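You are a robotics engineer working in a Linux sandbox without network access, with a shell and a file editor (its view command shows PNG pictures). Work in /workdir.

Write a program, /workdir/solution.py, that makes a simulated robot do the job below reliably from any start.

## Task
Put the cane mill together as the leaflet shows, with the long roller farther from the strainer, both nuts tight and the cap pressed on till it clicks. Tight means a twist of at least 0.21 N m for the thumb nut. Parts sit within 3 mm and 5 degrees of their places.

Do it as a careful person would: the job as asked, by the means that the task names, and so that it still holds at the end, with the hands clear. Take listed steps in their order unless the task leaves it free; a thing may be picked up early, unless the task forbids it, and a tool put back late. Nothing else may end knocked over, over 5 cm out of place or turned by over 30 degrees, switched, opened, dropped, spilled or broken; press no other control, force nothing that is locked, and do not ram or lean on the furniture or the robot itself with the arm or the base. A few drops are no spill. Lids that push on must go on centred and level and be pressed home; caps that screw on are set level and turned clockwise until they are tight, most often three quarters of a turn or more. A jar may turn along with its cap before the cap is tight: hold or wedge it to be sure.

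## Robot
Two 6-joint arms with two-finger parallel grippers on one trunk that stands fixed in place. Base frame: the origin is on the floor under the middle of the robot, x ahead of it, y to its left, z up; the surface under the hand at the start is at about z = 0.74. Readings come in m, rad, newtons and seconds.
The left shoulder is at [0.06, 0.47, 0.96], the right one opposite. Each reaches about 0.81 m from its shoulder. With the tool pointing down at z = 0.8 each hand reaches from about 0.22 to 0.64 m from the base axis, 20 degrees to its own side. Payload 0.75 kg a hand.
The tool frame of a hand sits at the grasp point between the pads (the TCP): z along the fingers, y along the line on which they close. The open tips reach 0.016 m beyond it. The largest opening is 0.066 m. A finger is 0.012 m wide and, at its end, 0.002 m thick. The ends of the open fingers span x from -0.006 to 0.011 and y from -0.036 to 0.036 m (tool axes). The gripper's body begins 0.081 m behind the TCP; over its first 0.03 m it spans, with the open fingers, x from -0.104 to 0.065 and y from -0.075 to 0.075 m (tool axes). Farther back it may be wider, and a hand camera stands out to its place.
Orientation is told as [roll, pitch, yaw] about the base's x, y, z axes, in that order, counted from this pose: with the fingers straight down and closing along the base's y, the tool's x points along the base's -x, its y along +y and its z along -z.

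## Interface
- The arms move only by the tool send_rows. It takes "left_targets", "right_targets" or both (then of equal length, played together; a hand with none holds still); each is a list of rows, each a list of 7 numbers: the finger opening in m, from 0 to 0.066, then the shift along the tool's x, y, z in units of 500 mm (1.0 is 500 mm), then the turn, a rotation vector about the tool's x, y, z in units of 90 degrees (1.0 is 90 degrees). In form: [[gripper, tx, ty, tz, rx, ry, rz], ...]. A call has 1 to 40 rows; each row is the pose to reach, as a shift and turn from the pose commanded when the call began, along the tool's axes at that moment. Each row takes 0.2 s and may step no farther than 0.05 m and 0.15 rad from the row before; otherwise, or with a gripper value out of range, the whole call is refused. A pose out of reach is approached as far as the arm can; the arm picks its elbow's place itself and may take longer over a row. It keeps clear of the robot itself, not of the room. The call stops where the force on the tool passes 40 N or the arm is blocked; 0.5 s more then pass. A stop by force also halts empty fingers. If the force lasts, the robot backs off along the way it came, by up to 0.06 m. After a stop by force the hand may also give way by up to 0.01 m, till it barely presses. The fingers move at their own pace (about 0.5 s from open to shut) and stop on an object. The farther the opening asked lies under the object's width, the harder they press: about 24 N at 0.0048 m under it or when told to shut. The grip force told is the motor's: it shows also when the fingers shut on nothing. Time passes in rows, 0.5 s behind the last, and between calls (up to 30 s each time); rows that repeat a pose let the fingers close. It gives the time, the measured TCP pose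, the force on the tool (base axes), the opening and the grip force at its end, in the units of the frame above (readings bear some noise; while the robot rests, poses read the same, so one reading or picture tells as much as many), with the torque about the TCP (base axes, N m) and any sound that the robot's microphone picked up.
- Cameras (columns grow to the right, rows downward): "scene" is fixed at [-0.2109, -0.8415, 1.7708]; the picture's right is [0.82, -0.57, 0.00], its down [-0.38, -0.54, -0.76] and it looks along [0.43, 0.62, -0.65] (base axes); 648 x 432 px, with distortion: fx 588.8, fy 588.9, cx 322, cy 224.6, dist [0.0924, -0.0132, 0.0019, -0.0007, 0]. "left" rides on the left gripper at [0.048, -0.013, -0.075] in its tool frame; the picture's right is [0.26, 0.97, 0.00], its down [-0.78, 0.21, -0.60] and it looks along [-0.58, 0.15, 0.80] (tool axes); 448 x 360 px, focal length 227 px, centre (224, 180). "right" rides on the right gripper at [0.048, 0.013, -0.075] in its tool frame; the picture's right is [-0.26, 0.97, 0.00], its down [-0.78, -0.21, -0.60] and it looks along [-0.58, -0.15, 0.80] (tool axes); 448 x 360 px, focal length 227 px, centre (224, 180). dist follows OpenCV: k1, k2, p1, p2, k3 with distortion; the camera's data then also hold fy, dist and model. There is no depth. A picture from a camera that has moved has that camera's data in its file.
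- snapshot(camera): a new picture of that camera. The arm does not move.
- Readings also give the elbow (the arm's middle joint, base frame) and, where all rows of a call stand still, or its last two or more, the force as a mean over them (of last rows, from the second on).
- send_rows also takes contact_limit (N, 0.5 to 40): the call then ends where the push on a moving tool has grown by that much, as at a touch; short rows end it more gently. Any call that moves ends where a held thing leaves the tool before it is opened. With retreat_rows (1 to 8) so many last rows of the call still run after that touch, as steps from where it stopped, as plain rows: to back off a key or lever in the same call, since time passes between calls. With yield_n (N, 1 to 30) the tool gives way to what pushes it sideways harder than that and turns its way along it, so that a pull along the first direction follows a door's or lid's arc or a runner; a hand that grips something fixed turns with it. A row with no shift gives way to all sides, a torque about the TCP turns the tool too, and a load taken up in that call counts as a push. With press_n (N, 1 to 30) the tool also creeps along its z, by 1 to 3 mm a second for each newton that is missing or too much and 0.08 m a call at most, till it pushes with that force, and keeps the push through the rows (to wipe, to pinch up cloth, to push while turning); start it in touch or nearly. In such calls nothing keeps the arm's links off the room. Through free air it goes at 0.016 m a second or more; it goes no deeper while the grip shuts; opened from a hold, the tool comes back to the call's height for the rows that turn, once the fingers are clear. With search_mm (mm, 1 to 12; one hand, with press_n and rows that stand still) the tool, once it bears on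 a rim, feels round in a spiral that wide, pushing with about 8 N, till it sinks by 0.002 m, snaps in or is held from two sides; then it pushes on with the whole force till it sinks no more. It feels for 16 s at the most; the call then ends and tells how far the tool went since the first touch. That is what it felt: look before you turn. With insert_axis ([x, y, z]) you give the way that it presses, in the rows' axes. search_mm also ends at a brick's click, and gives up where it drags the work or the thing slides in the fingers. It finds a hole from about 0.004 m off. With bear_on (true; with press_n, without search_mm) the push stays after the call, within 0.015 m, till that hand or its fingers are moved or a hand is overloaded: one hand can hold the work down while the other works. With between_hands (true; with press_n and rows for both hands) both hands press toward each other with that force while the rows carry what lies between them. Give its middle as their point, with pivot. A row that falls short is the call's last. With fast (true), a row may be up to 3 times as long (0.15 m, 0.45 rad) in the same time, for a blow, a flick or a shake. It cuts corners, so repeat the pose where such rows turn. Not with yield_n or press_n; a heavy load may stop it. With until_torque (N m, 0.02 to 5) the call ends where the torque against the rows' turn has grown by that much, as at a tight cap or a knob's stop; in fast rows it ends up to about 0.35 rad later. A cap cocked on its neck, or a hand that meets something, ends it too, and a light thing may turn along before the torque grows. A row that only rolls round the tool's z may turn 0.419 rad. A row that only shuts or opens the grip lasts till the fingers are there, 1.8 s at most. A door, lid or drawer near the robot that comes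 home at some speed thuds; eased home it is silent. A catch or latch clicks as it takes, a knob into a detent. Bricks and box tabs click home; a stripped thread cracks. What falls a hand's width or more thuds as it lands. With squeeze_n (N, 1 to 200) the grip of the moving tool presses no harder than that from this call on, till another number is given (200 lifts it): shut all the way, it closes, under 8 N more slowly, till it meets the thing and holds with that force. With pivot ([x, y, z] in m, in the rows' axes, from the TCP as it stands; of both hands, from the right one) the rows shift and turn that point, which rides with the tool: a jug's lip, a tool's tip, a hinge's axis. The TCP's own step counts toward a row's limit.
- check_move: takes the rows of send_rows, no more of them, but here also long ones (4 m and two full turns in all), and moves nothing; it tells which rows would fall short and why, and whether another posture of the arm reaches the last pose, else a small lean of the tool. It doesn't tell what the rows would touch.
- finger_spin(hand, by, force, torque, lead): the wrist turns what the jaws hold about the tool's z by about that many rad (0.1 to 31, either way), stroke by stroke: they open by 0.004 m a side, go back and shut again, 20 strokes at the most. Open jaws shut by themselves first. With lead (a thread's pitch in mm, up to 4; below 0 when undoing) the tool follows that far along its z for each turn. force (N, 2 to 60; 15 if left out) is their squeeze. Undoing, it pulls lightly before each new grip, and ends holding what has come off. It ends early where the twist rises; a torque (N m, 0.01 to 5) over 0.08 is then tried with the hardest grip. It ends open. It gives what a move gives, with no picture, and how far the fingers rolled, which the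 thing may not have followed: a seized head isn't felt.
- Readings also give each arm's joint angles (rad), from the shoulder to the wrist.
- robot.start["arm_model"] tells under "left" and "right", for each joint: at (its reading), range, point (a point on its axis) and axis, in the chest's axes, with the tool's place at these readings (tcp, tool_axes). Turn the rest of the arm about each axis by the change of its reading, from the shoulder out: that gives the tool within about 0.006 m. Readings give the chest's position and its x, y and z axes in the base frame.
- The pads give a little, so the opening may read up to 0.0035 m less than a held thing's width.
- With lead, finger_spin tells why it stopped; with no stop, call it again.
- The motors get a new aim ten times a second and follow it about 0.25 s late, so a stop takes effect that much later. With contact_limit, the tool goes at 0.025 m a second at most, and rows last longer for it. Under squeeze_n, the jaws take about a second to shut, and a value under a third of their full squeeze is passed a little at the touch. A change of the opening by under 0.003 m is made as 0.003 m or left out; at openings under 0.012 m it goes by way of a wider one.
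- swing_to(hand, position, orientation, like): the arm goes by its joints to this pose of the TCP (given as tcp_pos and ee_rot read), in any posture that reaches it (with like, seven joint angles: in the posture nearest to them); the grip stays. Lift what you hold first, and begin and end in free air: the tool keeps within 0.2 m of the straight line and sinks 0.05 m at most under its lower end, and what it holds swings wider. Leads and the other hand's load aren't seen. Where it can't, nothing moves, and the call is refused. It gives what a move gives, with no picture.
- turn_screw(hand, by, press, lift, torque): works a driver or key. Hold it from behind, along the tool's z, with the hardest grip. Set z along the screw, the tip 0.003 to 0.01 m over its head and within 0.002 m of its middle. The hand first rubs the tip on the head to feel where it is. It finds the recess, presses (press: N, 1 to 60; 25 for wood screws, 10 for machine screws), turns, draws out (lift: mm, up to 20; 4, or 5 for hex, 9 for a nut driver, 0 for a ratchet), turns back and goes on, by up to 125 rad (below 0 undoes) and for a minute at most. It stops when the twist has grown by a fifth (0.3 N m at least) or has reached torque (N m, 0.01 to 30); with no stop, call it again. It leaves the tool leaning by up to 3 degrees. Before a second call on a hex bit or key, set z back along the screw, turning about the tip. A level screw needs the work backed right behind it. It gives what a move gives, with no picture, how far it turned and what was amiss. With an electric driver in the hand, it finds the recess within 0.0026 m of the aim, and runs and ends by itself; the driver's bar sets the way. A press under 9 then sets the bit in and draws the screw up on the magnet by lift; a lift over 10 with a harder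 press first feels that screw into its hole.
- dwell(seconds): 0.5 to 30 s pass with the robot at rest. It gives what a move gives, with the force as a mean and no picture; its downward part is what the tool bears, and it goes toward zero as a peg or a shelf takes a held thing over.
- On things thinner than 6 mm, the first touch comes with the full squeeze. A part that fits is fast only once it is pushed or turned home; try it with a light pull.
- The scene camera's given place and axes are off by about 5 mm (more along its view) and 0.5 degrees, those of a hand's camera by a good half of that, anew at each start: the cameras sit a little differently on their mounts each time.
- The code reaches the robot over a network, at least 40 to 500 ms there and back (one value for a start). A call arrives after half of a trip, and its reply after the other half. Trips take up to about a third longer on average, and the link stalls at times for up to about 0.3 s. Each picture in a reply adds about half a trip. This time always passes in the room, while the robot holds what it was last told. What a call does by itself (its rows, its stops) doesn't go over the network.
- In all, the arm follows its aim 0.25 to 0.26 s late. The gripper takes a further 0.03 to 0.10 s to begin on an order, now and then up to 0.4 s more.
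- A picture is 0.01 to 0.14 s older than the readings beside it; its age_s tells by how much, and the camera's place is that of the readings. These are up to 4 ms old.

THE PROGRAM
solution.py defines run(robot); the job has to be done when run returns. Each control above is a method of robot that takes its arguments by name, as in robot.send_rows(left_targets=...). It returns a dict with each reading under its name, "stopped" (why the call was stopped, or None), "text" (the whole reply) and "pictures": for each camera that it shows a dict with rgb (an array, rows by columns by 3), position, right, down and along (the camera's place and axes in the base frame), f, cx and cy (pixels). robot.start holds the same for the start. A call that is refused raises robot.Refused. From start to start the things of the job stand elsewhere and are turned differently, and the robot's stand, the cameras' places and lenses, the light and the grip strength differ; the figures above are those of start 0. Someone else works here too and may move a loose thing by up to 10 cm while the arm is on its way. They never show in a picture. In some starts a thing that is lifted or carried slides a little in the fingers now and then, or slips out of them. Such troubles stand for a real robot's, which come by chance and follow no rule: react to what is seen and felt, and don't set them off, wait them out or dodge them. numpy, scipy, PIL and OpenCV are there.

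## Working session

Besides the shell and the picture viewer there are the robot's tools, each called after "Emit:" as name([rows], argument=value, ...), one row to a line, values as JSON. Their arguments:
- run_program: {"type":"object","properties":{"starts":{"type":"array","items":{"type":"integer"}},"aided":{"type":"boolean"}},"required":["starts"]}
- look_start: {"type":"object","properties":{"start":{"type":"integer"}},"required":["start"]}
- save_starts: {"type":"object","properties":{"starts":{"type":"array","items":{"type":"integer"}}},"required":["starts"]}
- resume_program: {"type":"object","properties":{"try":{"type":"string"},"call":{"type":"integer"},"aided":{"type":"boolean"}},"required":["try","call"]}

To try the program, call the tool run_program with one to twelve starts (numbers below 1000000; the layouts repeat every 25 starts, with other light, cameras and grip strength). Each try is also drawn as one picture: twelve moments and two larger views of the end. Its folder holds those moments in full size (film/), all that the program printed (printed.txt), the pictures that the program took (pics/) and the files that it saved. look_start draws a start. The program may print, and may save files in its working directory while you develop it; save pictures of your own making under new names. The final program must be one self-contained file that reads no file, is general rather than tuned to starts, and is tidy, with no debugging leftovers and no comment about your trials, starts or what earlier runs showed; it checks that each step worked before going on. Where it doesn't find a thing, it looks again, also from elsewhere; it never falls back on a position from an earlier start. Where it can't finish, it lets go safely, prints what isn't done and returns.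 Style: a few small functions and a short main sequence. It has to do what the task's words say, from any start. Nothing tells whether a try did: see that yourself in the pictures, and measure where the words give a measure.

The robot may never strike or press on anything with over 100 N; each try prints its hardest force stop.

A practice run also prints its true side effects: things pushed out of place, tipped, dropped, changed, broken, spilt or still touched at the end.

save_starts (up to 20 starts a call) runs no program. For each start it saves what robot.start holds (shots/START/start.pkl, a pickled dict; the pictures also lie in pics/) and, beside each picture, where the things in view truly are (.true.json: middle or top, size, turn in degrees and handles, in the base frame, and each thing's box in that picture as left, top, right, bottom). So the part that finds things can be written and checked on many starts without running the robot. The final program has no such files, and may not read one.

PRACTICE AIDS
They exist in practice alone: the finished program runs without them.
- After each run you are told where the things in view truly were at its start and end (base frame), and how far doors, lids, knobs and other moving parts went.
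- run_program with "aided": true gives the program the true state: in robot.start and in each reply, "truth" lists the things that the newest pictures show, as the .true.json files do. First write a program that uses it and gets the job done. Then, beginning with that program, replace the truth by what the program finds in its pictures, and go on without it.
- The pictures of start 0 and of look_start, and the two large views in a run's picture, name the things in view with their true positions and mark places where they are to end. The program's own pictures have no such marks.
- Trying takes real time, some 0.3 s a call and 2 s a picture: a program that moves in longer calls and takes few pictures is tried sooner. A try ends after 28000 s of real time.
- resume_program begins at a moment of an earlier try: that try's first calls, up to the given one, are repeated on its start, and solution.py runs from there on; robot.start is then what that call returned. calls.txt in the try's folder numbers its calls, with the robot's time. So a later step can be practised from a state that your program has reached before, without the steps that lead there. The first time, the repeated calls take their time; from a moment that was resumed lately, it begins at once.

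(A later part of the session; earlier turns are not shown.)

```bash
cd /workdir; cat src/n_nuts.py; cat src/o_main.py
```

```text
# ---------------------------------------------------------------- turning the nuts down

LEAD, NUT_OPENING = 1.25 * MM / (2 * np.pi), 0.042
STROKE_STEP, FIRM_TWIST, TIGHT_TWIST = 0.1, 0.3, 0.42
STROKE_TILTS = (0, 15, 22, 30, 38, 45)


def longest_run(flags):
    bounds = np.flatnonzero(np.diff(np.r_[0, flags, 0])).reshape(-1, 2)
    return slice(*max(bounds, key=np.diff, default=(0, 0)))


def plan_stroke(cell, nut):
    """The arm that can make the longest clockwise stroke round a nut, and its tool poses in the nut's frame."""
    terrain, choices = cell.terrain(nut), []
    for arm, tilt in itertools.product(cell.arms, np.radians(STROKE_TILTS)):
        x, y, _ = arm.outward(nut.pose) @ nut.pose[:3, :3]
        pad, height = PAD * [tilt > 0, 1, 1], 0.0055 + 0.005 * (np.cos(tilt) + np.sin(tilt))
        tools = np.array([pose(height * UP - axes @ pad, axes) for axes in aimed(np.arctan2(y, x) - np.arange(-2.8, 2.8, STROKE_STEP), tilt)])
        stroke = tools[longest_run(merits(arm, terrain, raised(nut.pose, 0.003) @ tools, NUT_OPENING, 0.01) > 0.15)]
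        choices.append((len(stroke) - 6 * tilt, arm, stroke))
    _, arm, stroke = max(choices, key=lambda choice: choice[0] if len(choice[2]) > 3 else -99)
    if len(stroke) <= 3:
        raise Setback("the nut is out of reach")
    return arm, stroke


def is_tight(twists):
    """Whether the twists read so far (N m) end high, over what friction in the joints makes them read anyway."""
    risen = twists - max(np.median(twists), 0.06)
    return twists[-1] > TIGHT_TWIST or np.all(risen[-3:] > 0.25) or np.sum(twists[-14:] > FIRM_TWIST) >= 6


class Tightening:
    """Turns a nut down its post: in long strokes while it is high, then in short steps, reading the twist."""

    def __init__(self, cell, nut):
        self.cell, self.nut, (self.arm, self.stroke) = cell, nut, plan_stroke(cell, nut)
        self.at, self.last = len(self.stroke) // 2, len(self.stroke) - 1
        P(' stroke', self.arm.side, len(self.stroke), 'tilt %.0f' % np.degrees(np.pi - tilt_of(self.stroke[0])))  # dbg
        cell.use(self.arm)
        cell.travel(self.arm, raised(nut.pose, THREAD + 0.025) @ self.stroke[self.at], cell.terrain())
        self.measure()

    def measure(self):
        """Looks at the nut. Its height is counted from the turns made, unless it is seen to be quite another."""
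        nut, planned = self.nut, self.nut.pose
        self.place, T = inspect(self.cell, self.arm, nut)
        nut.pose, height = planned, (T - self.place)[2, 3] - 0.001
        if height > THREAD + 0.004:
            nut.pose, nut.seat = raised(planned, height), None
            raise Setback("the nut is not on its thread")
        if abs(height - nut.height) > 0.003:
            nut.height = max(height, 0)

    def tool_at(self, index):
        return raised(self.place, max(self.nut.height, 0)) @ self.stroke[index]

    def swing(self, end, **options):
        way = 1 if end > self.at else -1
        path, self.at = [self.arm.readings_for(self.tool_at(index)) for index in range(self.at, end + way, way)[1:]], end
        self.arm.follow(path, pace=0.95, **options)

    def let_go(self):
        self.arm.grip(NUT_OPENING, 1)
        self.arm.relax()

    def regrip(self):
        self.let_go()
        self.swing(0)
        for _ in range(5):
            if np.linalg.norm(difference(self.arm.tool @ pose(PAD), self.tool_at(0) @ pose(PAD))[:3]) < 0.0025:
                break
            self.arm.nudge(self.tool_at(0), leeway=(0.008, 0.05))
        self.arm.grip(0, 1)
        if not 0.025 < self.arm.width < 0.033:
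            raise Setback("the fingers missed the nut")

    def turn(self, steps):
        """Turns the nut by at most so many steps. Gives the twist (N m) at the end."""
        if self.at == self.last or self.arm.opening > 0:
            self.regrip()
        first, steps = self.at, min(steps, self.last - self.at)
        try:
            self.swing(first + steps, free=False, **({"until_torque": 0.2} if steps > 2 else {}))
            twist = self.arm.reply[self.arm.side + "_wrist_torque"][2]
        except Setback:
            self.at = int(np.argmax(np.sum(self.stroke[:, :3, :3] * (inverse(self.place) @ self.arm.tool)[:3, :3], (1, 2))))
            twist = FIRM_TWIST
            self.let_go()
        self.nut.height -= (self.at - first) * STROKE_STEP * LEAD
        P(' turned', steps, mm(self.nut.height), 'w', mm(self.arm.width), mm(difference(self.arm.tool, self.tool_at(self.at))[:3]), twist)  # dbg
        return twist

    def run(self):
        """Turns till the twist is high, or till the pads slip over the lobes, having twisted as hard as they can."""
        twists = np.zeros(1)
        self.arm.glide(self.tool_at(self.at), NUT_OPENING)
        while not is_tight(twists) and self.nut.height > -0.002:
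            free_run = int((self.nut.height / LEAD - 1.8) / STROKE_STEP)
            twists = np.r_[twists, self.turn(1 if twists[-6:].max() > FIRM_TWIST - 0.04 else max(free_run, 2))]
        tight = self.nut.height > -0.002
        self.nut.height = max(self.nut.height, 0)
        self.let_go()
        self.arm.follow(self.arm.column(self.arm.q)[1:3], OPEN)
        self.measure()
        if not tight or self.nut.height > 0.002:
            raise Setback("the nut is not tight yet")


# ---------------------------------------------------------------- the job

MOST_ACTIONS, MOST_SETBACKS = 20, 7
DRAG, BOSS_GRIP = 0.036, Grip((0, 0, 47), 38, (20, 28, 35, 41), range(0, 360, 15))


def draw_nearer(cell):
    """Drags the bare mill by one of its bosses a little toward the shoulder on whose side there is more room."""
    terrain, neighbours, choices = cell.terrain(), Terrain(cell.fixtures + [part.shape for part in cell.parts]), []
    for arm in cell.arms:
        way = -arm.outward(cell.mill)
        end = moved(cell.mill, cell.first_place + DRAG * way - cell.mill[:3, 3])
        room = neighbours.gaps(apply(end, edge_points(loft(TRAY, [(1, 15), (1, 20)]), 30))).min()
        tools = pose(np.sign(way[1]) * SEAT_Y * MM * np.array([0, 1, 0])) @ BOSS_GRIP.tools
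        scores = merits(arm, terrain, cell.mill @ tools, BOSS_GRIP.opening, 0.04, 0.6) - 0.3 * (cell.mill @ tools)[:, :3, 2] @ way
        choices.append((scores.max() + 60 * room, arm, tools[scores.argmax()], (end - cell.mill)[:3, 3]))
    _, arm, tool, shift = max(choices, key=lambda choice: choice[0])
    P('===== DRAG', arm.side, mm(shift), 'score %.2f' % _, round(180 - np.degrees(tilt_of(tool))))  # dbg
    cell.use(arm)
    cell.travel(arm, raised(cell.mill @ tool, 0.04), terrain)
    grasp = cell.sight_mill(arm.look(), cell.mill) @ tool
    arm.glide(raised(grasp, 0.012), BOSS_GRIP.opening)
    arm.nudge(grasp)
    arm.grip(0, 4)
    start, pull, done = arm.tool, 0.0, 0.0
    while (rest := np.linalg.norm(shift) - done) > 0.004 and pull < done + 0.03 and arm.width > 0.03:
        pull += min(rest, 0.008)
        arm.glide(moved(start, pull * unit(shift)), step=0.002, free=False)
        done = (apply(arm.tool, PAD) - apply(start, PAD)) @ unit(shift)
        P('  pull', mm(pull), mm(apply(arm.tool, PAD) - apply(start, PAD)), mm(arm.width), extra(arm.reply))  # dbg
    cell.mill = moved(cell.mill, done * unit(shift))
    arm.relax()
    arm.grip(BOSS_GRIP.opening)
    arm.follow(arm.column(arm.q)[1:3])
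    look_about(cell, cell.mill[:3, 3])


def rehearse(cell, plan):
    """Where the hand sees the mill before it takes a part that will hide the seat."""
    if plan.part.kind != "bridge" and not (plan.part.kind in KEYED and cell.setbacks >= 1):
        return cell.mill
    cell.travel(plan.arm, raised(plan.goal @ plan.tool, plan.seat.gates[0] + 0.01 * (plan.part.kind in KEYED)), cell.terrain())
    seen = cell.sight_mill(view := plan.arm.look(), cell.mill)
    cell.sight_shafts(view, seen)
    return seen


def carry(cell, plan):
    """Takes a part to its seat, or to a spot on the way there."""
    P('=====', plan.part.kind, plan.arm.side, 'seat' if plan.seat else 'RELAY', 'score %.2f' % plan.score, 'w', mm(plan.grip.width), 'from', mm(plan.start[:3, 3]), 'tilts', [round(180 - np.degrees(tilt_of(T @ plan.tool))) for T in (plan.start, plan.goal)], 't', plan.arm.reply['time_s'])  # dbg
    cell.use(plan.arm)
    seen = rehearse(cell, plan) if plan.seat else None
    hold = take(cell, plan)
    if hold and plan.seat:
        Insertion(hold, plan.seat, seen).run()
    elif hold:
        hold.put_down(turns_of(plan.part.kind, plan.goal))


def secure(cell, part):
    if part.kind == "nut":
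        Tightening(cell, part).run()
    elif part.kind in ("bush", "crank", "cap"):
        press_home(cell, part)
    else:
        check_seated(cell, part)


def free_hand(cell):
    """Puts down what is still in the fingers, or forgets what has left them."""
    arm = cell.busy
    if cell.hold and cell.hold.firm:
        arm.relax()
        cell.hold.put_down()
    elif cell.hold:
        cell.lose(cell.hold.part)
        arm.burden, cell.hold = 0.0, None
    if arm.opening == 0:
        arm.grip(min(arm.width + 0.01, OPEN))
    arm.relax()


def recover(cell, seat):
    """Looks where things went wrong. A part that has fallen into its seat counts as put there."""
    place = cell.busy.tool[:3, 3]
    free_hand(cell)
    look_about(cell, place, None if cell.occupant(seat) else seat)
    for part in [] if cell.occupant(seat) else cell.loose(seat.kind):
        T = min(cell.goals(seat), key=lambda goal: np.linalg.norm(difference(goal, part.pose)))
        gap = difference(part.pose, T)
        if np.linalg.norm(gap[:2]) < 0.004 and gap[2] < (0.016 if seat.kind in (*PRESSES, "nut") else 0.003) and np.linalg.norm(gap[3:5]) < 0.25:
            part.pose, part.seat = T, seat


def advance(cell, seat):
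    """Does the next thing toward filling a seat. Tells when it is done."""
    if cell.area is None:
        survey(cell)
    elif part := cell.occupant(seat):
        secure(cell, part)
        return True
    elif seat is SEATS[0] and cell.setbacks < 2 and too_far(cell):
        cell.setbacks += 0.75
        draw_nearer(cell)
    elif cell.loose(seat.kind):
        carry(cell, plan_ahead(cell, seat) or choose(cell, seat))
    else:
        identify(cell, sum((look_round(cell, arm) for arm in cell.arms), []), seat)
        if not cell.loose(seat.kind):
            raise Setback(f"the {seat.kind} is nowhere to be seen")
    return False


def fill(cell, seat):
    """Tells whether the seat got filled."""
    cell.setbacks, troubled = 0, False
    for _ in range(MOST_ACTIONS):
        try:
            if troubled and cell.area is not None:
                recover(cell, seat)
            troubled = False
            if advance(cell, seat):
                return True
        except Setback as trouble:
            print(f"{seat.kind}: {trouble}")
            P('SETBACK', trouble)  # dbg
            cell.setbacks, troubled = cell.setbacks + 1, True
            if cell.setbacks > MOST_SETBACKS:
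                break
    return False


def withdraw(cell):
    for _ in range(3):
        try:
            free_hand(cell)
            return cell.park(cell.busy)
        except Setback as trouble:
            print(f"withdrawing: {trouble}")


def run(robot):
    cell, left = Cell(robot), list(SEATS)
    while left and fill(cell, left[0]):
        left.pop(0)
    withdraw(cell)
    print("Not done: " + ", ".join(seat.kind for seat in left) if left else "The mill is put together.")
```

```bash
cd /workdir; cat src/f_arm.py src/g_plan.py
```

```text
# ---------------------------------------------------------------- moving an arm

OPEN = 0.066
PAD = np.array([3.5, 0, 11]) * MM
ROW_SHIFT, ROW_TURN, MOST_ROWS, SETTLING_ROWS = 0.049, 0.147, 40, 3
STIFFNESS, STRAIN_SHARES = np.array([43, 265, 227, 40, 37, 10]), np.array([1, 1, 0.85, 1, 0.6, 0])
RUNG, RUNGS = 0.02, (0, 1, 3, 5, 8, 11, 14)
# The elbow's angle when it is straight, the least that it is ever sent to, and the least that it lifts to.
STRAIGHT_ELBOW, LEAST_BEND, LIFTING_BEND = 0.2, 0.33, 0.4
REVERSAL_COSTS = np.array([3, 20, 14, 0, 0, 0])


def bent(q, least):
    """The joint angles with the elbow bent by this much at least, and the tool about where it was."""
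    return q + max(least - q[2], 0) * np.array([0, -0.5, 1, 0, -0.5, 0])


class Arm(Linkage):
    """Moves the tool to true poses, allowing for the slack that friction leaves in each joint."""

    def __init__(self, robot, side):
        super().__init__(robot.start, side)
        self.robot, self.opening, self.burden, self.clicked = robot, OPEN, 0.0, False
        self.read(robot.start)
        self.heading, self.wanted, self.aim = np.zeros(6), self.q, self.q

    def read(self, reply):
        self.reply, self.q = reply, self.angles(reply)
        self.width = reply[self.side + "_gripper_width"]

    @property
    def tool(self):
        return self.true_pose(self.q)

    def slack(self, q, heading):
        """How far the joints stay from their aim while they turn this way."""
        lever = self.loads(q)
        middle = np.array([0, 0.044 * lever[1], 0.018 * lever[2], 0, 0.001, 0])
        play = np.array([0.0018, 0.002 + 0.033 * lever[1], 0.0063, 0.0013, 0.0028, 0.0024])
        sag = -self.jacobian(q)[2] * self.burden / STIFFNESS
        return middle + sag - heading * (play + np.abs(sag) * [0, 0.49, 0.2, 0.1, 0.1, 0])

    def heading_for(self, q):
        heading = np.where(np.abs(q - self.wanted) > 0.0003, np.sign(q - self.wanted), self.heading)
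        return np.maximum(heading, [-1, 1 if self.burden and self.steepest > -np.inf else -1, -1, -1, -1, -1])

    def steps(self, start, end, pace):
        """Joint angles from start to end, no more than a part of a row's length apart."""
        gap = difference(self.forward(end), self.forward(start))
        most = np.where(np.arange(6) == 2, 0.25 * np.clip(min(start[2], end[2]) - STRAIGHT_ELBOW, 0.1, 0.8), 0.2)
        count = 1 + int(max(np.linalg.norm(gap[:3]) / ROW_SHIFT, np.linalg.norm(gap[3:]) / ROW_TURN, *np.abs(end - start) / most) / pace)
        while True:
            angles = np.linspace(start, end, count + 1)
            poses = [self.forward(q) for q in angles]
            gaps = np.array([difference(a, b) for a, b in zip(poses, poses[1:])]).reshape(-1, 2, 3)
            if np.all(np.linalg.norm(gaps, axis=2) < [ROW_SHIFT, ROW_TURN]):
                return list(angles[1:])
            count += 1

    def send(self, aims, openings, **options):
        origin = inverse(self.forward(self.aim))
        shifts = [origin @ self.forward(aim) for aim in aims]
        rows = [[opening, *T[:3, 3] / 0.5, *rotvec(T) / (np.pi / 2)] for opening, T in zip(openings, shifts)]
        try:
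            self.read(self.robot.send_rows(**{self.side + "_targets": np.array(rows, float).tolist()}, **options))
        except self.robot.Refused as refusal:
            raise Setback(f"a move was refused: {refusal}") from None
        self.aim, self.opening = aims[-1], openings[-1]
        self.clicked |= any(sound in str(self.reply.get("heard")) for sound in ("click", "snap"))
        if "heard" in self.reply["text"]: P('HEARD', extra(self.reply))  # dbg
        stopped = self.reply["stopped"] or ("the arm fell short" if "out of reach" in self.reply["text"] else None)
        if self.q[2] < STRAIGHT_ELBOW - 0.04:
            stopped = self.refold()
        if stopped:
            P('STOPPED', stopped, extra(self.reply))  # dbg
            self.heading, self.wanted, self.aim = np.zeros(6), self.q, self.q
        return stopped

    def refold(self):
        """Brings an elbow that has swung past straight back to its usual side."""
        q = bent(self.q, 0.6) - [0, 0.04, 0, 0, 0, 0]
        T = self.forward(q)
        orientation = Rotation.from_matrix(T[:3, :3] @ FINGERS_DOWN.T).as_euler("xyz")
        with contextlib.suppress(self.robot.Refused):
            self.read(self.robot.swing_to(hand=self.side, position=T[:3, 3].tolist(), orientation=orientation.tolist(),
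                                          like=np.insert(q * self.signs, 2, 0).tolist()))
        return "the elbow swung past straight"

    def follow(self, path, opening=None, pace=0.8, free=True, **options):
        """Goes through joint readings. In free air, the readings at the end correct the aim."""
        aims, opening = [self.aim], self.opening if opening is None else opening
        for q in path:
            q = bent(q, LEAST_BEND)
            self.heading = self.heading_for(q)
            taut = self.wanted - self.slack(self.wanted, self.heading)
            if np.abs(taut - aims[-1]).max() > 0.012:
                aims += self.steps(aims[-1], taut, 1.0)
            aims += self.steps(aims[-1], q - self.slack(q, self.heading), pace)
            self.wanted = q
        aims += aims[-1:] * SETTLING_ROWS
        for first in range(1, len(aims), MOST_ROWS):
            batch = aims[first:first + MOST_ROWS]
            if stopped := self.send(batch, [opening] * len(batch), **options):
                raise Setback(stopped)
        if free:
            self.relax()

    def glide(self, T, opening=None, step=0.02, **options):
        """Goes straight to a true pose."""
        start = self.true_pose(self.wanted)
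        gap = difference(T, start)
        count = 1 + int(max(np.linalg.norm(gap[:3]) / step, np.linalg.norm(gap[3:]) / 0.1))
        return self.follow([self.readings_for(moved(start, gap[:3] * t, gap[3:] * t)) for t in np.arange(1, count + 1) / count],
                           opening, **options)

    @property
    def steepest(self):
        """The least angle that the shoulder can rise to. Overloaded, it can only hold and sink."""
        return self.q[1] if self.moment(self.q + self.misreading(self.q), self.burden) > SHOULDER_TORQUE else -np.inf

    def column(self, q):
        """Readings from q upward, a rung apart: straight up where the arm can, else in the shoulder's arc or the elbow's."""
        path, steepest = [q], self.steepest
        while len(path) <= RUNGS[-1]:
            T = self.true_pose(q)
            higher = self.backward(raised(T, RUNG)) - self.misreading(q)
            if self.ease(higher) < -0.15 or higher[2] < min(q[2], LIFTING_BEND + 0.05) or (self.burden and higher[1] > q[1] - 0.008):
                higher = self.levelled(q - [0, RUNG / 0.55, 0, 0, 0, 0], T[2, :3])
            if higher[1] < steepest:
                higher = self.levelled(np.r_[q[:2], np.clip(q[2] - RUNG / 0.25, LIFTING_BEND, q[2]), q[3:]], T[2, :3])
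            path.append(q := higher if self.ease(higher) > min(self.ease(q), -0.3) else q)
        return path

    def crossing(self, start, end, level, swerve):
        """Readings from start to end. A burdened shoulder rises first, a load is kept level, and the wrist may turn off to one side."""
        corners = [np.r_[start[0], end[1], start[2:]] if self.burden and end[1] < start[1] else start]
        corners += [np.r_[start[0] + swerve, q[1:]] for q in (corners[0], end) if swerve]
        legs = [np.linspace(a, b, int(np.ceil(np.abs(b - a).max() / 0.06)) + 1)[1:] for a, b in zip([start] + corners, corners + [end])]
        path, ups = np.concatenate(legs + [[end]]), [self.true_pose(q)[2, :3] for q in (start, end)]
        return [self.levelled(q, up) if level else q for q, up in zip(path, unit(np.linspace(*ups, len(path))))]

    def risks(self, path, terrain, balls):
        """What each step of a path risks by closeness, by a joint's end, or by an overloaded shoulder having to rise."""
        path = np.array(path)
        stalls = (np.diff(path[:, 1], prepend=path[0, 1]) < -0.005) & (self.moment(path, self.burden) > SHOULDER_TORQUE + 0.3)
        ends = np.any((path < self.limits[:, 0]) | (path > self.limits[:, 1] + 0.02), 1)
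        return 5 * np.exp(-self.clearance(terrain, np.array([self.true_pose(q) for q in path]), balls) / 0.008) + 10 * (stalls | ends)

    def route(self, T, terrain, load, rungs):
        """The way to a tool pose that risks least, crossing over at one of these rungs: its risk, its rise and crossing, and its descent."""
        balls = gripper_balls(OPEN) if load is None else np.r_[gripper_balls(self.width), load_balls(load)]
        up, down, ways = self.column(self.q), self.column(self.readings_for(T)), []
        up_risks, down_risks = (np.minimum(risks, 1 + 9 * (risks > 10)) + 0.05 for risks in
                                (self.risks(up, terrain, balls), self.risks(down[::-1], terrain, balls)[::-1]))
        for swerve, i, j in itertools.product((0, 0.35, -0.35) if self.burden else (0,), rungs, rungs):
            risk = up_risks[:i + 1].sum() + down_risks[:j + 1].sum() + 4 * bool(swerve)
            if all(risk < way[0] for way in ways):
                across = self.crossing(up[i], down[j], load is not None, swerve)
                ways.append((risk + self.risks(across, terrain, balls).sum(), up[1:i + 1] + across, down[:j][::-1]))
        return min(ways, key=lambda way: way[0])

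    def nearest(self, T, point, moving, leeway):
        """The readings that bring a point of the tool closest to its place in pose T by these joints, and the misfit."""
        q, scale = self.wanted, 1 / np.array([0.00025] * 3 + [leeway[0], *leeway])
        for _ in range(4):
            gap = difference(T @ pose(point), self.true_pose(q) @ pose(point)) * scale
            J = self.jacobian(q + self.misreading(q), point) * scale[:, None] * moving
            q = q + np.linalg.solve(J.T @ J + 4 * np.eye(6), J.T @ gap)
        return q, gap @ gap

    def nudge(self, T, point=PAD, leeway=(0.008, 0.02), opening=None, free=True):
        """A short, exact move of a point of the tool. The tool leans and turns a little rather than let a big joint turn back."""
        choices = []
        for big in itertools.product((1, 0), repeat=3):
            q, misfit = self.nearest(T, point, np.r_[big, 1, 1, 1], leeway)
            heading = self.heading_for(q)
            rising = 1e5 if q[1] < min(self.steepest, self.wanted[1]) - 0.0003 else 40 * (heading[1] < 0)
            choices.append((misfit + sum(big) + rising + (heading != self.heading) @ REVERSAL_COSTS, q))
        q = min(choices, key=lambda choice: choice[0])[1]
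        count = 1 + int(np.linalg.norm(T[:3, 3] - self.true_pose(self.wanted)[:3, 3]) / 0.003)
        return self.follow(np.linspace(self.wanted, q, count + 1)[1:], opening, free=free)

    def swayed(self, aim, point, shifts):
        """The aim changed so that the wrist shifts a point of the tool by each of these level shifts."""
        J = self.jacobian(self.q + self.misreading(self.q), point)[:2, 3:5]
        aims = np.tile(aim, (len(shifts), 1))
        aims[:, 3:5] += np.asarray(shifts)[:, :2] @ J @ np.linalg.inv(J.T @ J + 0.001 * np.eye(2))
        return list(aims)

    def wiggle(self, size, point):
        """Rubs a point of the tool about, quickly along the arm and slowly across it, where the arm is softer."""
        phase, outward = np.linspace(0, 2 * np.pi, 33)[1:, None], about(2, self.q[0])
        shifts = (size + 0.001) * np.sin(8 * phase) * outward[:, 0] + 2 * size * np.sin(phase) * outward[:, 1]
        aims = self.swayed(self.aim, point, shifts) + [self.aim] * SETTLING_ROWS
        return self.send(aims, [self.opening] * len(aims))

    def lean(self, force, point, sways=()):
        """Bears straight down with a point of the tool by straining each joint as that force would, and eases off.

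        Meanwhile the wrist sways that point by these level shifts. Gives the tool's pose under the load.
        """
        strain = self.jacobian(self.q + self.misreading(self.q), point)[2] * -force / STIFFNESS * STRAIN_SHARES
        self.heading = np.where(np.abs(strain) > 0.004, np.sign(strain), self.heading)
        rest = self.q - self.slack(self.q, self.heading)
        aims = self.steps(self.aim, rest, 1) + list(np.linspace(rest, rest + strain, 3 + int(force / 4))[1:])
        for aim in self.swayed(aims[-1], point, sways) if len(sways) else []:
            aims += list(np.linspace(aims[-1], aim, 4)[1:]) + [aim]
        aims += aims[-1:] * SETTLING_ROWS
        self.send(aims, [self.opening] * len(aims))
        pressed = self.tool
        P('  lean', force, self.reply.get(self.side + '_mean force'), extra(self.reply))  # dbg
        aims = list(np.linspace(self.aim, self.q - self.slack(self.q, self.heading), 4)[1:])
        self.send(aims, [self.opening] * len(aims))
        self.wanted = self.q
        return pressed

    def relax(self):
        """Takes the pose that the tool has come to as the one wanted."""
        self.wanted, self.aim = self.q, self.q - self.slack(self.q, self.heading)

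    def grip(self, opening, rows=3):
        self.send([self.aim] * rows, [opening] * rows)

    def view(self, picture, q):
        view = View(picture, self.mount)
        view.mask = finger_mask(view, self.width)
        view.arm, view.q, view.camera = self, q, self.true_pose(q) @ self.mount
        view.picture = picture  # dbg
        return view

    def snapshot(self):
        picture = self.robot.snapshot(camera=self.side)["pictures"][self.side]
        self.q = self.sharpened(self.q, camera_pose(picture) @ inverse(self.given_mount))
        return picture, self.q

    def look(self):
        return self.view(*self.snapshot())


# ---------------------------------------------------------------- choosing grasps and carries

HEADINGS = 24
TILTS = (-48, -40, -30, -15, 0, 10, 20, 28, 35, 41, 47, 53, 60, 70, 80, 90)
FALLEN_TILTS, FROM_BELOW, FAR_TILTS = (*TILTS, -90, -75, -60, 105, 120), range(120, 241, 15), (-44, -40, *range(36, 60, 2))


class Grip:
    """A way to hold a part: where the fingertips end on it and its width there (mm), at which tilts and from which sides (degrees)."""

    def __init__(self, tips, width, tilts, sides=(0,), cost=0.0, inside=False):
        self.width, self.opening, self.inside = width * MM, min(OPEN, (width + 12) * MM), inside
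        tilt, heading = (angles.ravel() for angles in np.meshgrid(np.radians(tilts), np.radians(sides)))
        self.tools = np.array([pose(np.array(tips) * MM - axes @ PAD, axes) for axes in aimed(heading, tilt)])
        self.tools = raised(self.tools, 0.005 * (np.cos(tilt) + np.sign(np.cos(tilt) + 0.3) * np.abs(np.sin(tilt))))
        self.costs = cost + 0.2 * np.abs(wrap(tilt - 0.2, np.pi))


ROLLER_GRIPS = [Grip((0, 0, 50), 47.5, FALLEN_TILTS), Grip((0, 0, 84), 15.6, FALLEN_TILTS, cost=0.3)]
GRIPS = {
    "bush": [Grip((0, 0, 8.5), 31.5, FALLEN_TILTS), Grip((0, 0, 13), 31.5, FAR_TILTS, cost=1),
             Grip((0, 0, 10), 23.4, FROM_BELOW), Grip((0, 0, 17.5), 31.5, FROM_BELOW, cost=0.1)],
    "strainer": [Grip((0, 0, 27), 12, FALLEN_TILTS), Grip((0, 0, 33), 12, FAR_TILTS, cost=1),
                 Grip((0, 0, 16), 41, (105, -105, *FROM_BELOW), cost=0.3)],
    LONG: ROLLER_GRIPS,
    SHORT: ROLLER_GRIPS,
    "guide": [Grip((15, 0, 66), 52, FALLEN_TILTS, (0, 180)), Grip((15, 0, 72.5), 4, TILTS, (90, 270), 0.2),
              Grip((15, 0, 72), 52, range(44, 80, 3), (0, 180), 1)],
    "bridge": [Grip((0, 0, 1.5), 48, TILTS, (90,)), Grip((0, 0, 3), 33, (-20, -10, 0, 10, 20, 28, 35, 41, 47), cost=0.6, inside=True)],
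    "nut": [Grip((0, 0, 5), 30, FALLEN_TILTS), Grip((0, 0, 11), 30, FAR_TILTS, cost=1), Grip((0, 0, 14.5), 30, FROM_BELOW)],
    "gear": [Grip((0, 0, 12), 26, TILTS, range(0, 90, 15)), Grip((0, 0, 16), 26, FAR_TILTS, range(0, 90, 5), 1),
             Grip((0, 0, 10), 60.6, (90, 105, *FROM_BELOW), (0, 30, 60), 0.3)],
    "crank": [Grip((45, 0, 1.2), 16.6, TILTS, (0, 180)), Grip((106.9, 0, 30), 21.2, TILTS, range(0, 360, 15), 1)],
    "cap": [Grip((0, 0, 4), 24.4, FALLEN_TILTS), Grip((0, 0, 10), 24.4, FAR_TILTS, cost=1), Grip((0, 0, 12), 24.4, FROM_BELOW)],
}
SYMMETRY = {"guide": 1, "crank": 1, "bridge": 2, "gear": 4}


def spins(T, count):
    return T @ np.array([pose(yaw=2 * np.pi * k / count) for k in range(count)])


def turns_of(kind, T, count=3 * HEADINGS):
    """The poses in which a part fills the same room as in T; so many of them if it is round."""
    return spins(T, SYMMETRY.get(kind, count))


def merits(arm, terrain, tools, opening, rise, most=1):
    """How well the arm reaches each tool pose from above and keeps clear there: 1 is well, under 0 not at all."""
    merit = np.minimum(arm.ease(arm.backward(tools)), arm.ease(arm.backward(raised(tools, rise))) + 0.15)
    merit = np.minimum(merit, most - 1.5 * np.abs(tools[:, 2, 1]))
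    near = np.flatnonzero(merit > -0.2)
    if len(near):
        merit[near] = np.minimum(merit[near], (arm.clearance(terrain, tools[near], gripper_balls(opening)) + 0.002) / 0.011)
    return merit


@functools.cache
def fitting(kind, grip, up):
    """Which of a grip's tool poses can come down on the part without touching it, when this direction of it points up."""
    T = pose([0, 0, TABLE_Z + 0.4], Rotation.align_vectors([UP], [up])[0].as_matrix())
    balls = BODY_BALLS if grip.inside else gripper_balls(grip.opening)
    return Terrain([SHAPES[kind].at(T)], (-0.24, -0.24), (320, 320)).clearance(T @ grip.tools, balls) > 0.002


def grasp_merits(arm, terrain, kind, grip, poses, rise=0.03, wanted=True):
    """The merit of each of a grip's tool poses (columns) with the part in each of these poses (rows)."""
    tools = poses[:, None] @ grip.tools
    sound = (np.abs(tools[..., 2, 1]) < 0.6) & (tools[..., 2, 2] < 0.1) & wanted
    for row in np.flatnonzero(sound.any(1)):
        sound[row] &= fitting(kind, grip, tuple(np.round(poses[row, 2, :3] * 20)))
    merit = np.full(sound.shape, -1.0)
    merit[sound] = merits(arm, terrain, tools[sound], grip.opening, rise)
    return merit


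Plan = collections.namedtuple("Plan", "score ease part arm grip tool start goal seat")


class Carries:
    """The best carry of a part from each of some starts (rows) to each of some goals (columns), which are a seat's or on the table.

    An overloaded shoulder must not have to rise for it.
    """

    def __init__(self, cell, part, starts, goals, seat=None):
        self.cell, self.part, self.starts, self.goals, self.seat, self.ways = cell, part, starts, goals, seat, []
        self.scores, self.picks = np.full((len(starts), len(goals)), -1.0), np.zeros((len(starts), len(goals)), int)
        self.terrain, (drop, rise, hover) = cell.terrain(part), heights_at(seat)
        for arm, grip in itertools.product(cell.arms, GRIPS[part.kind]):
            here, there = self.ends(arm, grip, [(starts, 0.03), (raised(goals, drop), rise - drop)])
            for k in np.flatnonzero((here.max(0) > 0) & (there.max(0) > 0)):
                first, last = arm.backward(starts @ grip.tools[k]), arm.backward(raised(goals, hover) @ grip.tools[k])
                steepest = np.where(arm.moment(first, WEIGHTS.get(part.kind, 0)) > SHOULDER_TORQUE - 0.3, first[:, 1], -9)
                arrival = np.minimum(there[:, k], (last[:, 2] - LIFTING_BEND) / 0.25)
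                worst = np.minimum(np.minimum.outer(here[:, k], arrival), (last[:, 1] - steepest[:, None]) / 0.08)
                bonus = 0.3 * np.exp(-grip.costs[k] / 0.3) + 0.1 * np.exp(-np.abs(first[:, None, 3] - last[:, 3]) / 2) + cell.whim()
                score = np.minimum(worst, 1 - 0.5 * grip.costs[k].clip(0, 1)) + 0.1 * np.add.outer(here[:, k], there[:, k])
                score = np.where(worst > 0, score + bonus * np.minimum(1, 2 * worst), -1)
                self.picks[score > self.scores] = len(self.ways)
                self.scores = np.maximum(self.scores, score)
                self.ways.append((here[:, k], arm, grip, grip.tools[k]))

    def ends(self, arm, grip, sides):
        """The grasps' merits at the starts and at the goals. Where there are many poses, only the likely grasps are judged."""
        found, wanted = {}, True
        for side in np.argsort([len(poses) for poses, _ in sides]):
            found[side] = grasp_merits(arm, self.terrain, self.part.kind, grip, *sides[side], wanted)
            worth = found[side].max(0) - 0.01 * grip.costs
            wanted = (worth > 0) & (np.argsort(np.argsort(-worth)) < 10 + 3000 // len(sides[1 - side][0]))
        return found[0], found[1]

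    def hazard(self, plan):
        """What a heavy part risks on its way, as the arm cannot lift it freely."""
        ghost = copy.copy(plan.arm)
        ghost.burden, ghost.width, ghost.q = WEIGHTS[plan.part.kind], plan.grip.width, plan.arm.readings_for(plan.start @ plan.tool)
        end = raised(plan.goal @ plan.tool, self.seat.rise if self.seat else 0)
        return max(ghost.route(end, self.terrain, SHAPES[plan.part.kind].at(inverse(plan.tool)), RUNGS[1:])[0] - 3, 0) / 20

    def best(self, scores):
        """The plan for the goal that scores best once its hazard is taken off, if any is left."""
        plans = []
        for goal in peaks(np.c_[self.goals[:, :2, 3], 0.05 * self.goals[:, :2, 0]], scores, 25):
            if all(plan.score < scores[goal] for plan in plans):
                start = self.scores[:, goal].argmax()
                eases, *way = self.ways[self.picks[start, goal]]
                plan = Plan(scores[goal], eases[start], self.part, *way, self.starts[start], self.goals[goal], self.seat)
                plans.append(plan._replace(score=plan.score - self.hazard(plan)) if self.part.kind in WEIGHTS else plan)
        return best_of(plans)


def best_of(plans):
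    return max((plan for plan in plans if plan and plan.score > 0), key=lambda plan: plan.score, default=None)


def heights_at(seat):
    """The heights over a goal from and to which the hand has to reach, and that at which a heavy part arrives."""
    return (seat.drop - 0.0025, seat.rise, 0.07 * (seat.kind in WEIGHTS)) if seat else (0.0, 0.03, 0.0)


def plan_direct(cell, part, seat, start=None):
    carries = Carries(cell, part, turns_of(part.kind, part.pose if start is None else start), cell.goals(seat), seat)
    return carries.best(carries.scores.max(0))


def plan_stopover(cell, part, seat, spots, onward, handy):
    """The best carry to one of these spots, by how well the seat is reached from there, or how near it is to a handy place."""
    carries = Carries(cell, part, turns_of(part.kind, part.pose), spots)
    first = carries.scores.max(0)
    away = np.linalg.norm(spots[:, None, :2, 3] - handy, axis=2).min(1) + 0.1 * np.linalg.norm(spots[:, :2, 3] - part.pose[:2, 3], axis=1)
    for _ in range(8):
        scores = 0.3 * np.minimum(first, 0.8) + 0.7 * np.clip(onward, 0, 1) * np.clip(10 * first, 0, 1) + 0.3 * np.exp(-away / 0.15)
        if not (plan := carries.best(scores * (first > 0))):
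            return None
        gaps = np.linalg.norm((spots - plan.goal) * [0.1, 0.1, 0.1, 1], axis=(1, 2))
        spot, sequel = gaps.argmin(), plan_direct(cell, part, seat, plan.goal)
        prospect = sequel.score if sequel else 0
        P(' relay', len(spots), 'first %.2f onward %.2f' % (first[spot], onward[spot]), 'sequel %.2f' % prospect, round(plan.score, 2), mm(plan.goal[:2, 3]))  # dbg
        if onward[spot] < prospect + 0.4:
            break
        onward = np.where(gaps < 0.1, np.minimum(onward, prospect), onward)
    return plan._replace(score=max(0.75 * min(first[spot], prospect, plan.score), 0.02 * plan.score))


def plan_relay(cell, part, seat):
    """A carry to a free spot from which the seat can be reached, or toward one; a fallen part is turned as far upright as can be."""
    handy, count = (), SYMMETRY.get(part.kind, HEADINGS)
    for tilt in (0, 90, 105, 180) if tilt_of(part.pose) > 0.5 else (0,):
        spots = cell.spots(part, np.radians(tilt))
        if not len(spots):
            continue
        onward = Carries(cell, part, spots, cell.goals(seat), seat).scores.max(1)
        if tilt == 0:
            alike = np.c_[spots[:, :2, 3], np.rint(np.arctan2(spots[:, 1, 0], spots[:, 0, 0]) * HEADINGS / (2 * np.pi)) % (HEADINGS // count)]
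            groups = np.unique(alike, axis=0, return_inverse=True)[1].ravel()
            onward = ndimage.maximum(onward, groups, np.arange(groups.max() + 1))[groups]
            handy = np.unique(spots[onward > 0.7 * onward.max(), :2, 3], axis=0)
        if len(handy) and (plan := plan_stopover(cell, part, seat, spots, onward, handy)):
            return plan
    return None


def foreseen_merit(cell, turn, kind, poses, rise=0.03):
    """How well a part can be held in one of these poses once so many seats are filled."""
    terrain = Terrain([STAND, BASE.at(cell.mill)] + cell.fixtures + [SHAPES[seat.kind].at(cell.mill @ seat.place) for seat in SEATS[:turn]])
    return max(grasp_merits(arm, terrain, kind, grip, poses, rise).max() for arm in cell.arms for grip in GRIPS[kind])


def shut_in(cell, part):
    """Whether a loose part will be hard to reach by its turn, with the mill built up in front of it."""
    turn = max(index for index, seat in enumerate(SEATS) if seat.kind == part.kind)
    return turn > 4 and foreseen_merit(cell, turn, part.kind, turns_of(part.kind, part.pose)) < 0.4


def too_far(cell):
    """Whether the mill stands so far off that the bridge could not be set on it."""
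    turn, seat = next((index, seat) for index, seat in enumerate(SEATS) if seat.kind == "bridge")
    return foreseen_merit(cell, turn, seat.kind, raised(cell.goals(seat), seat.drop), seat.rise) < 0.4


def plan_ahead(cell, seat):
    """While the mill is still low, a carry that fetches a part out from behind it."""
    parts = [part for part in cell.parts if seat is SEATS[0] and cell.setbacks < 4 and shut_in(cell, part)]
    return best_of(plan_relay(cell, part, next(seat for seat in SEATS[5:] if seat.kind == part.kind)) for part in parts)


def choose(cell, seat):
    """The best next carry toward filling a seat. A part that has fallen into the mill goes first; one that is in the way is moved."""
    loose = cell.loose(seat.kind)
    for parts in ([part for part in loose if cell.on_mill(part)], loose):
        plan = best_of(plan_direct(cell, part, seat) for part in parts)
        if not plan or plan.score < 0.7:
            plan = best_of([plan] + [plan_relay(cell, part, seat) for part in parts])
        if plan:
            return plan
    raise Setback(f"no {seat.kind} is within reach")
```

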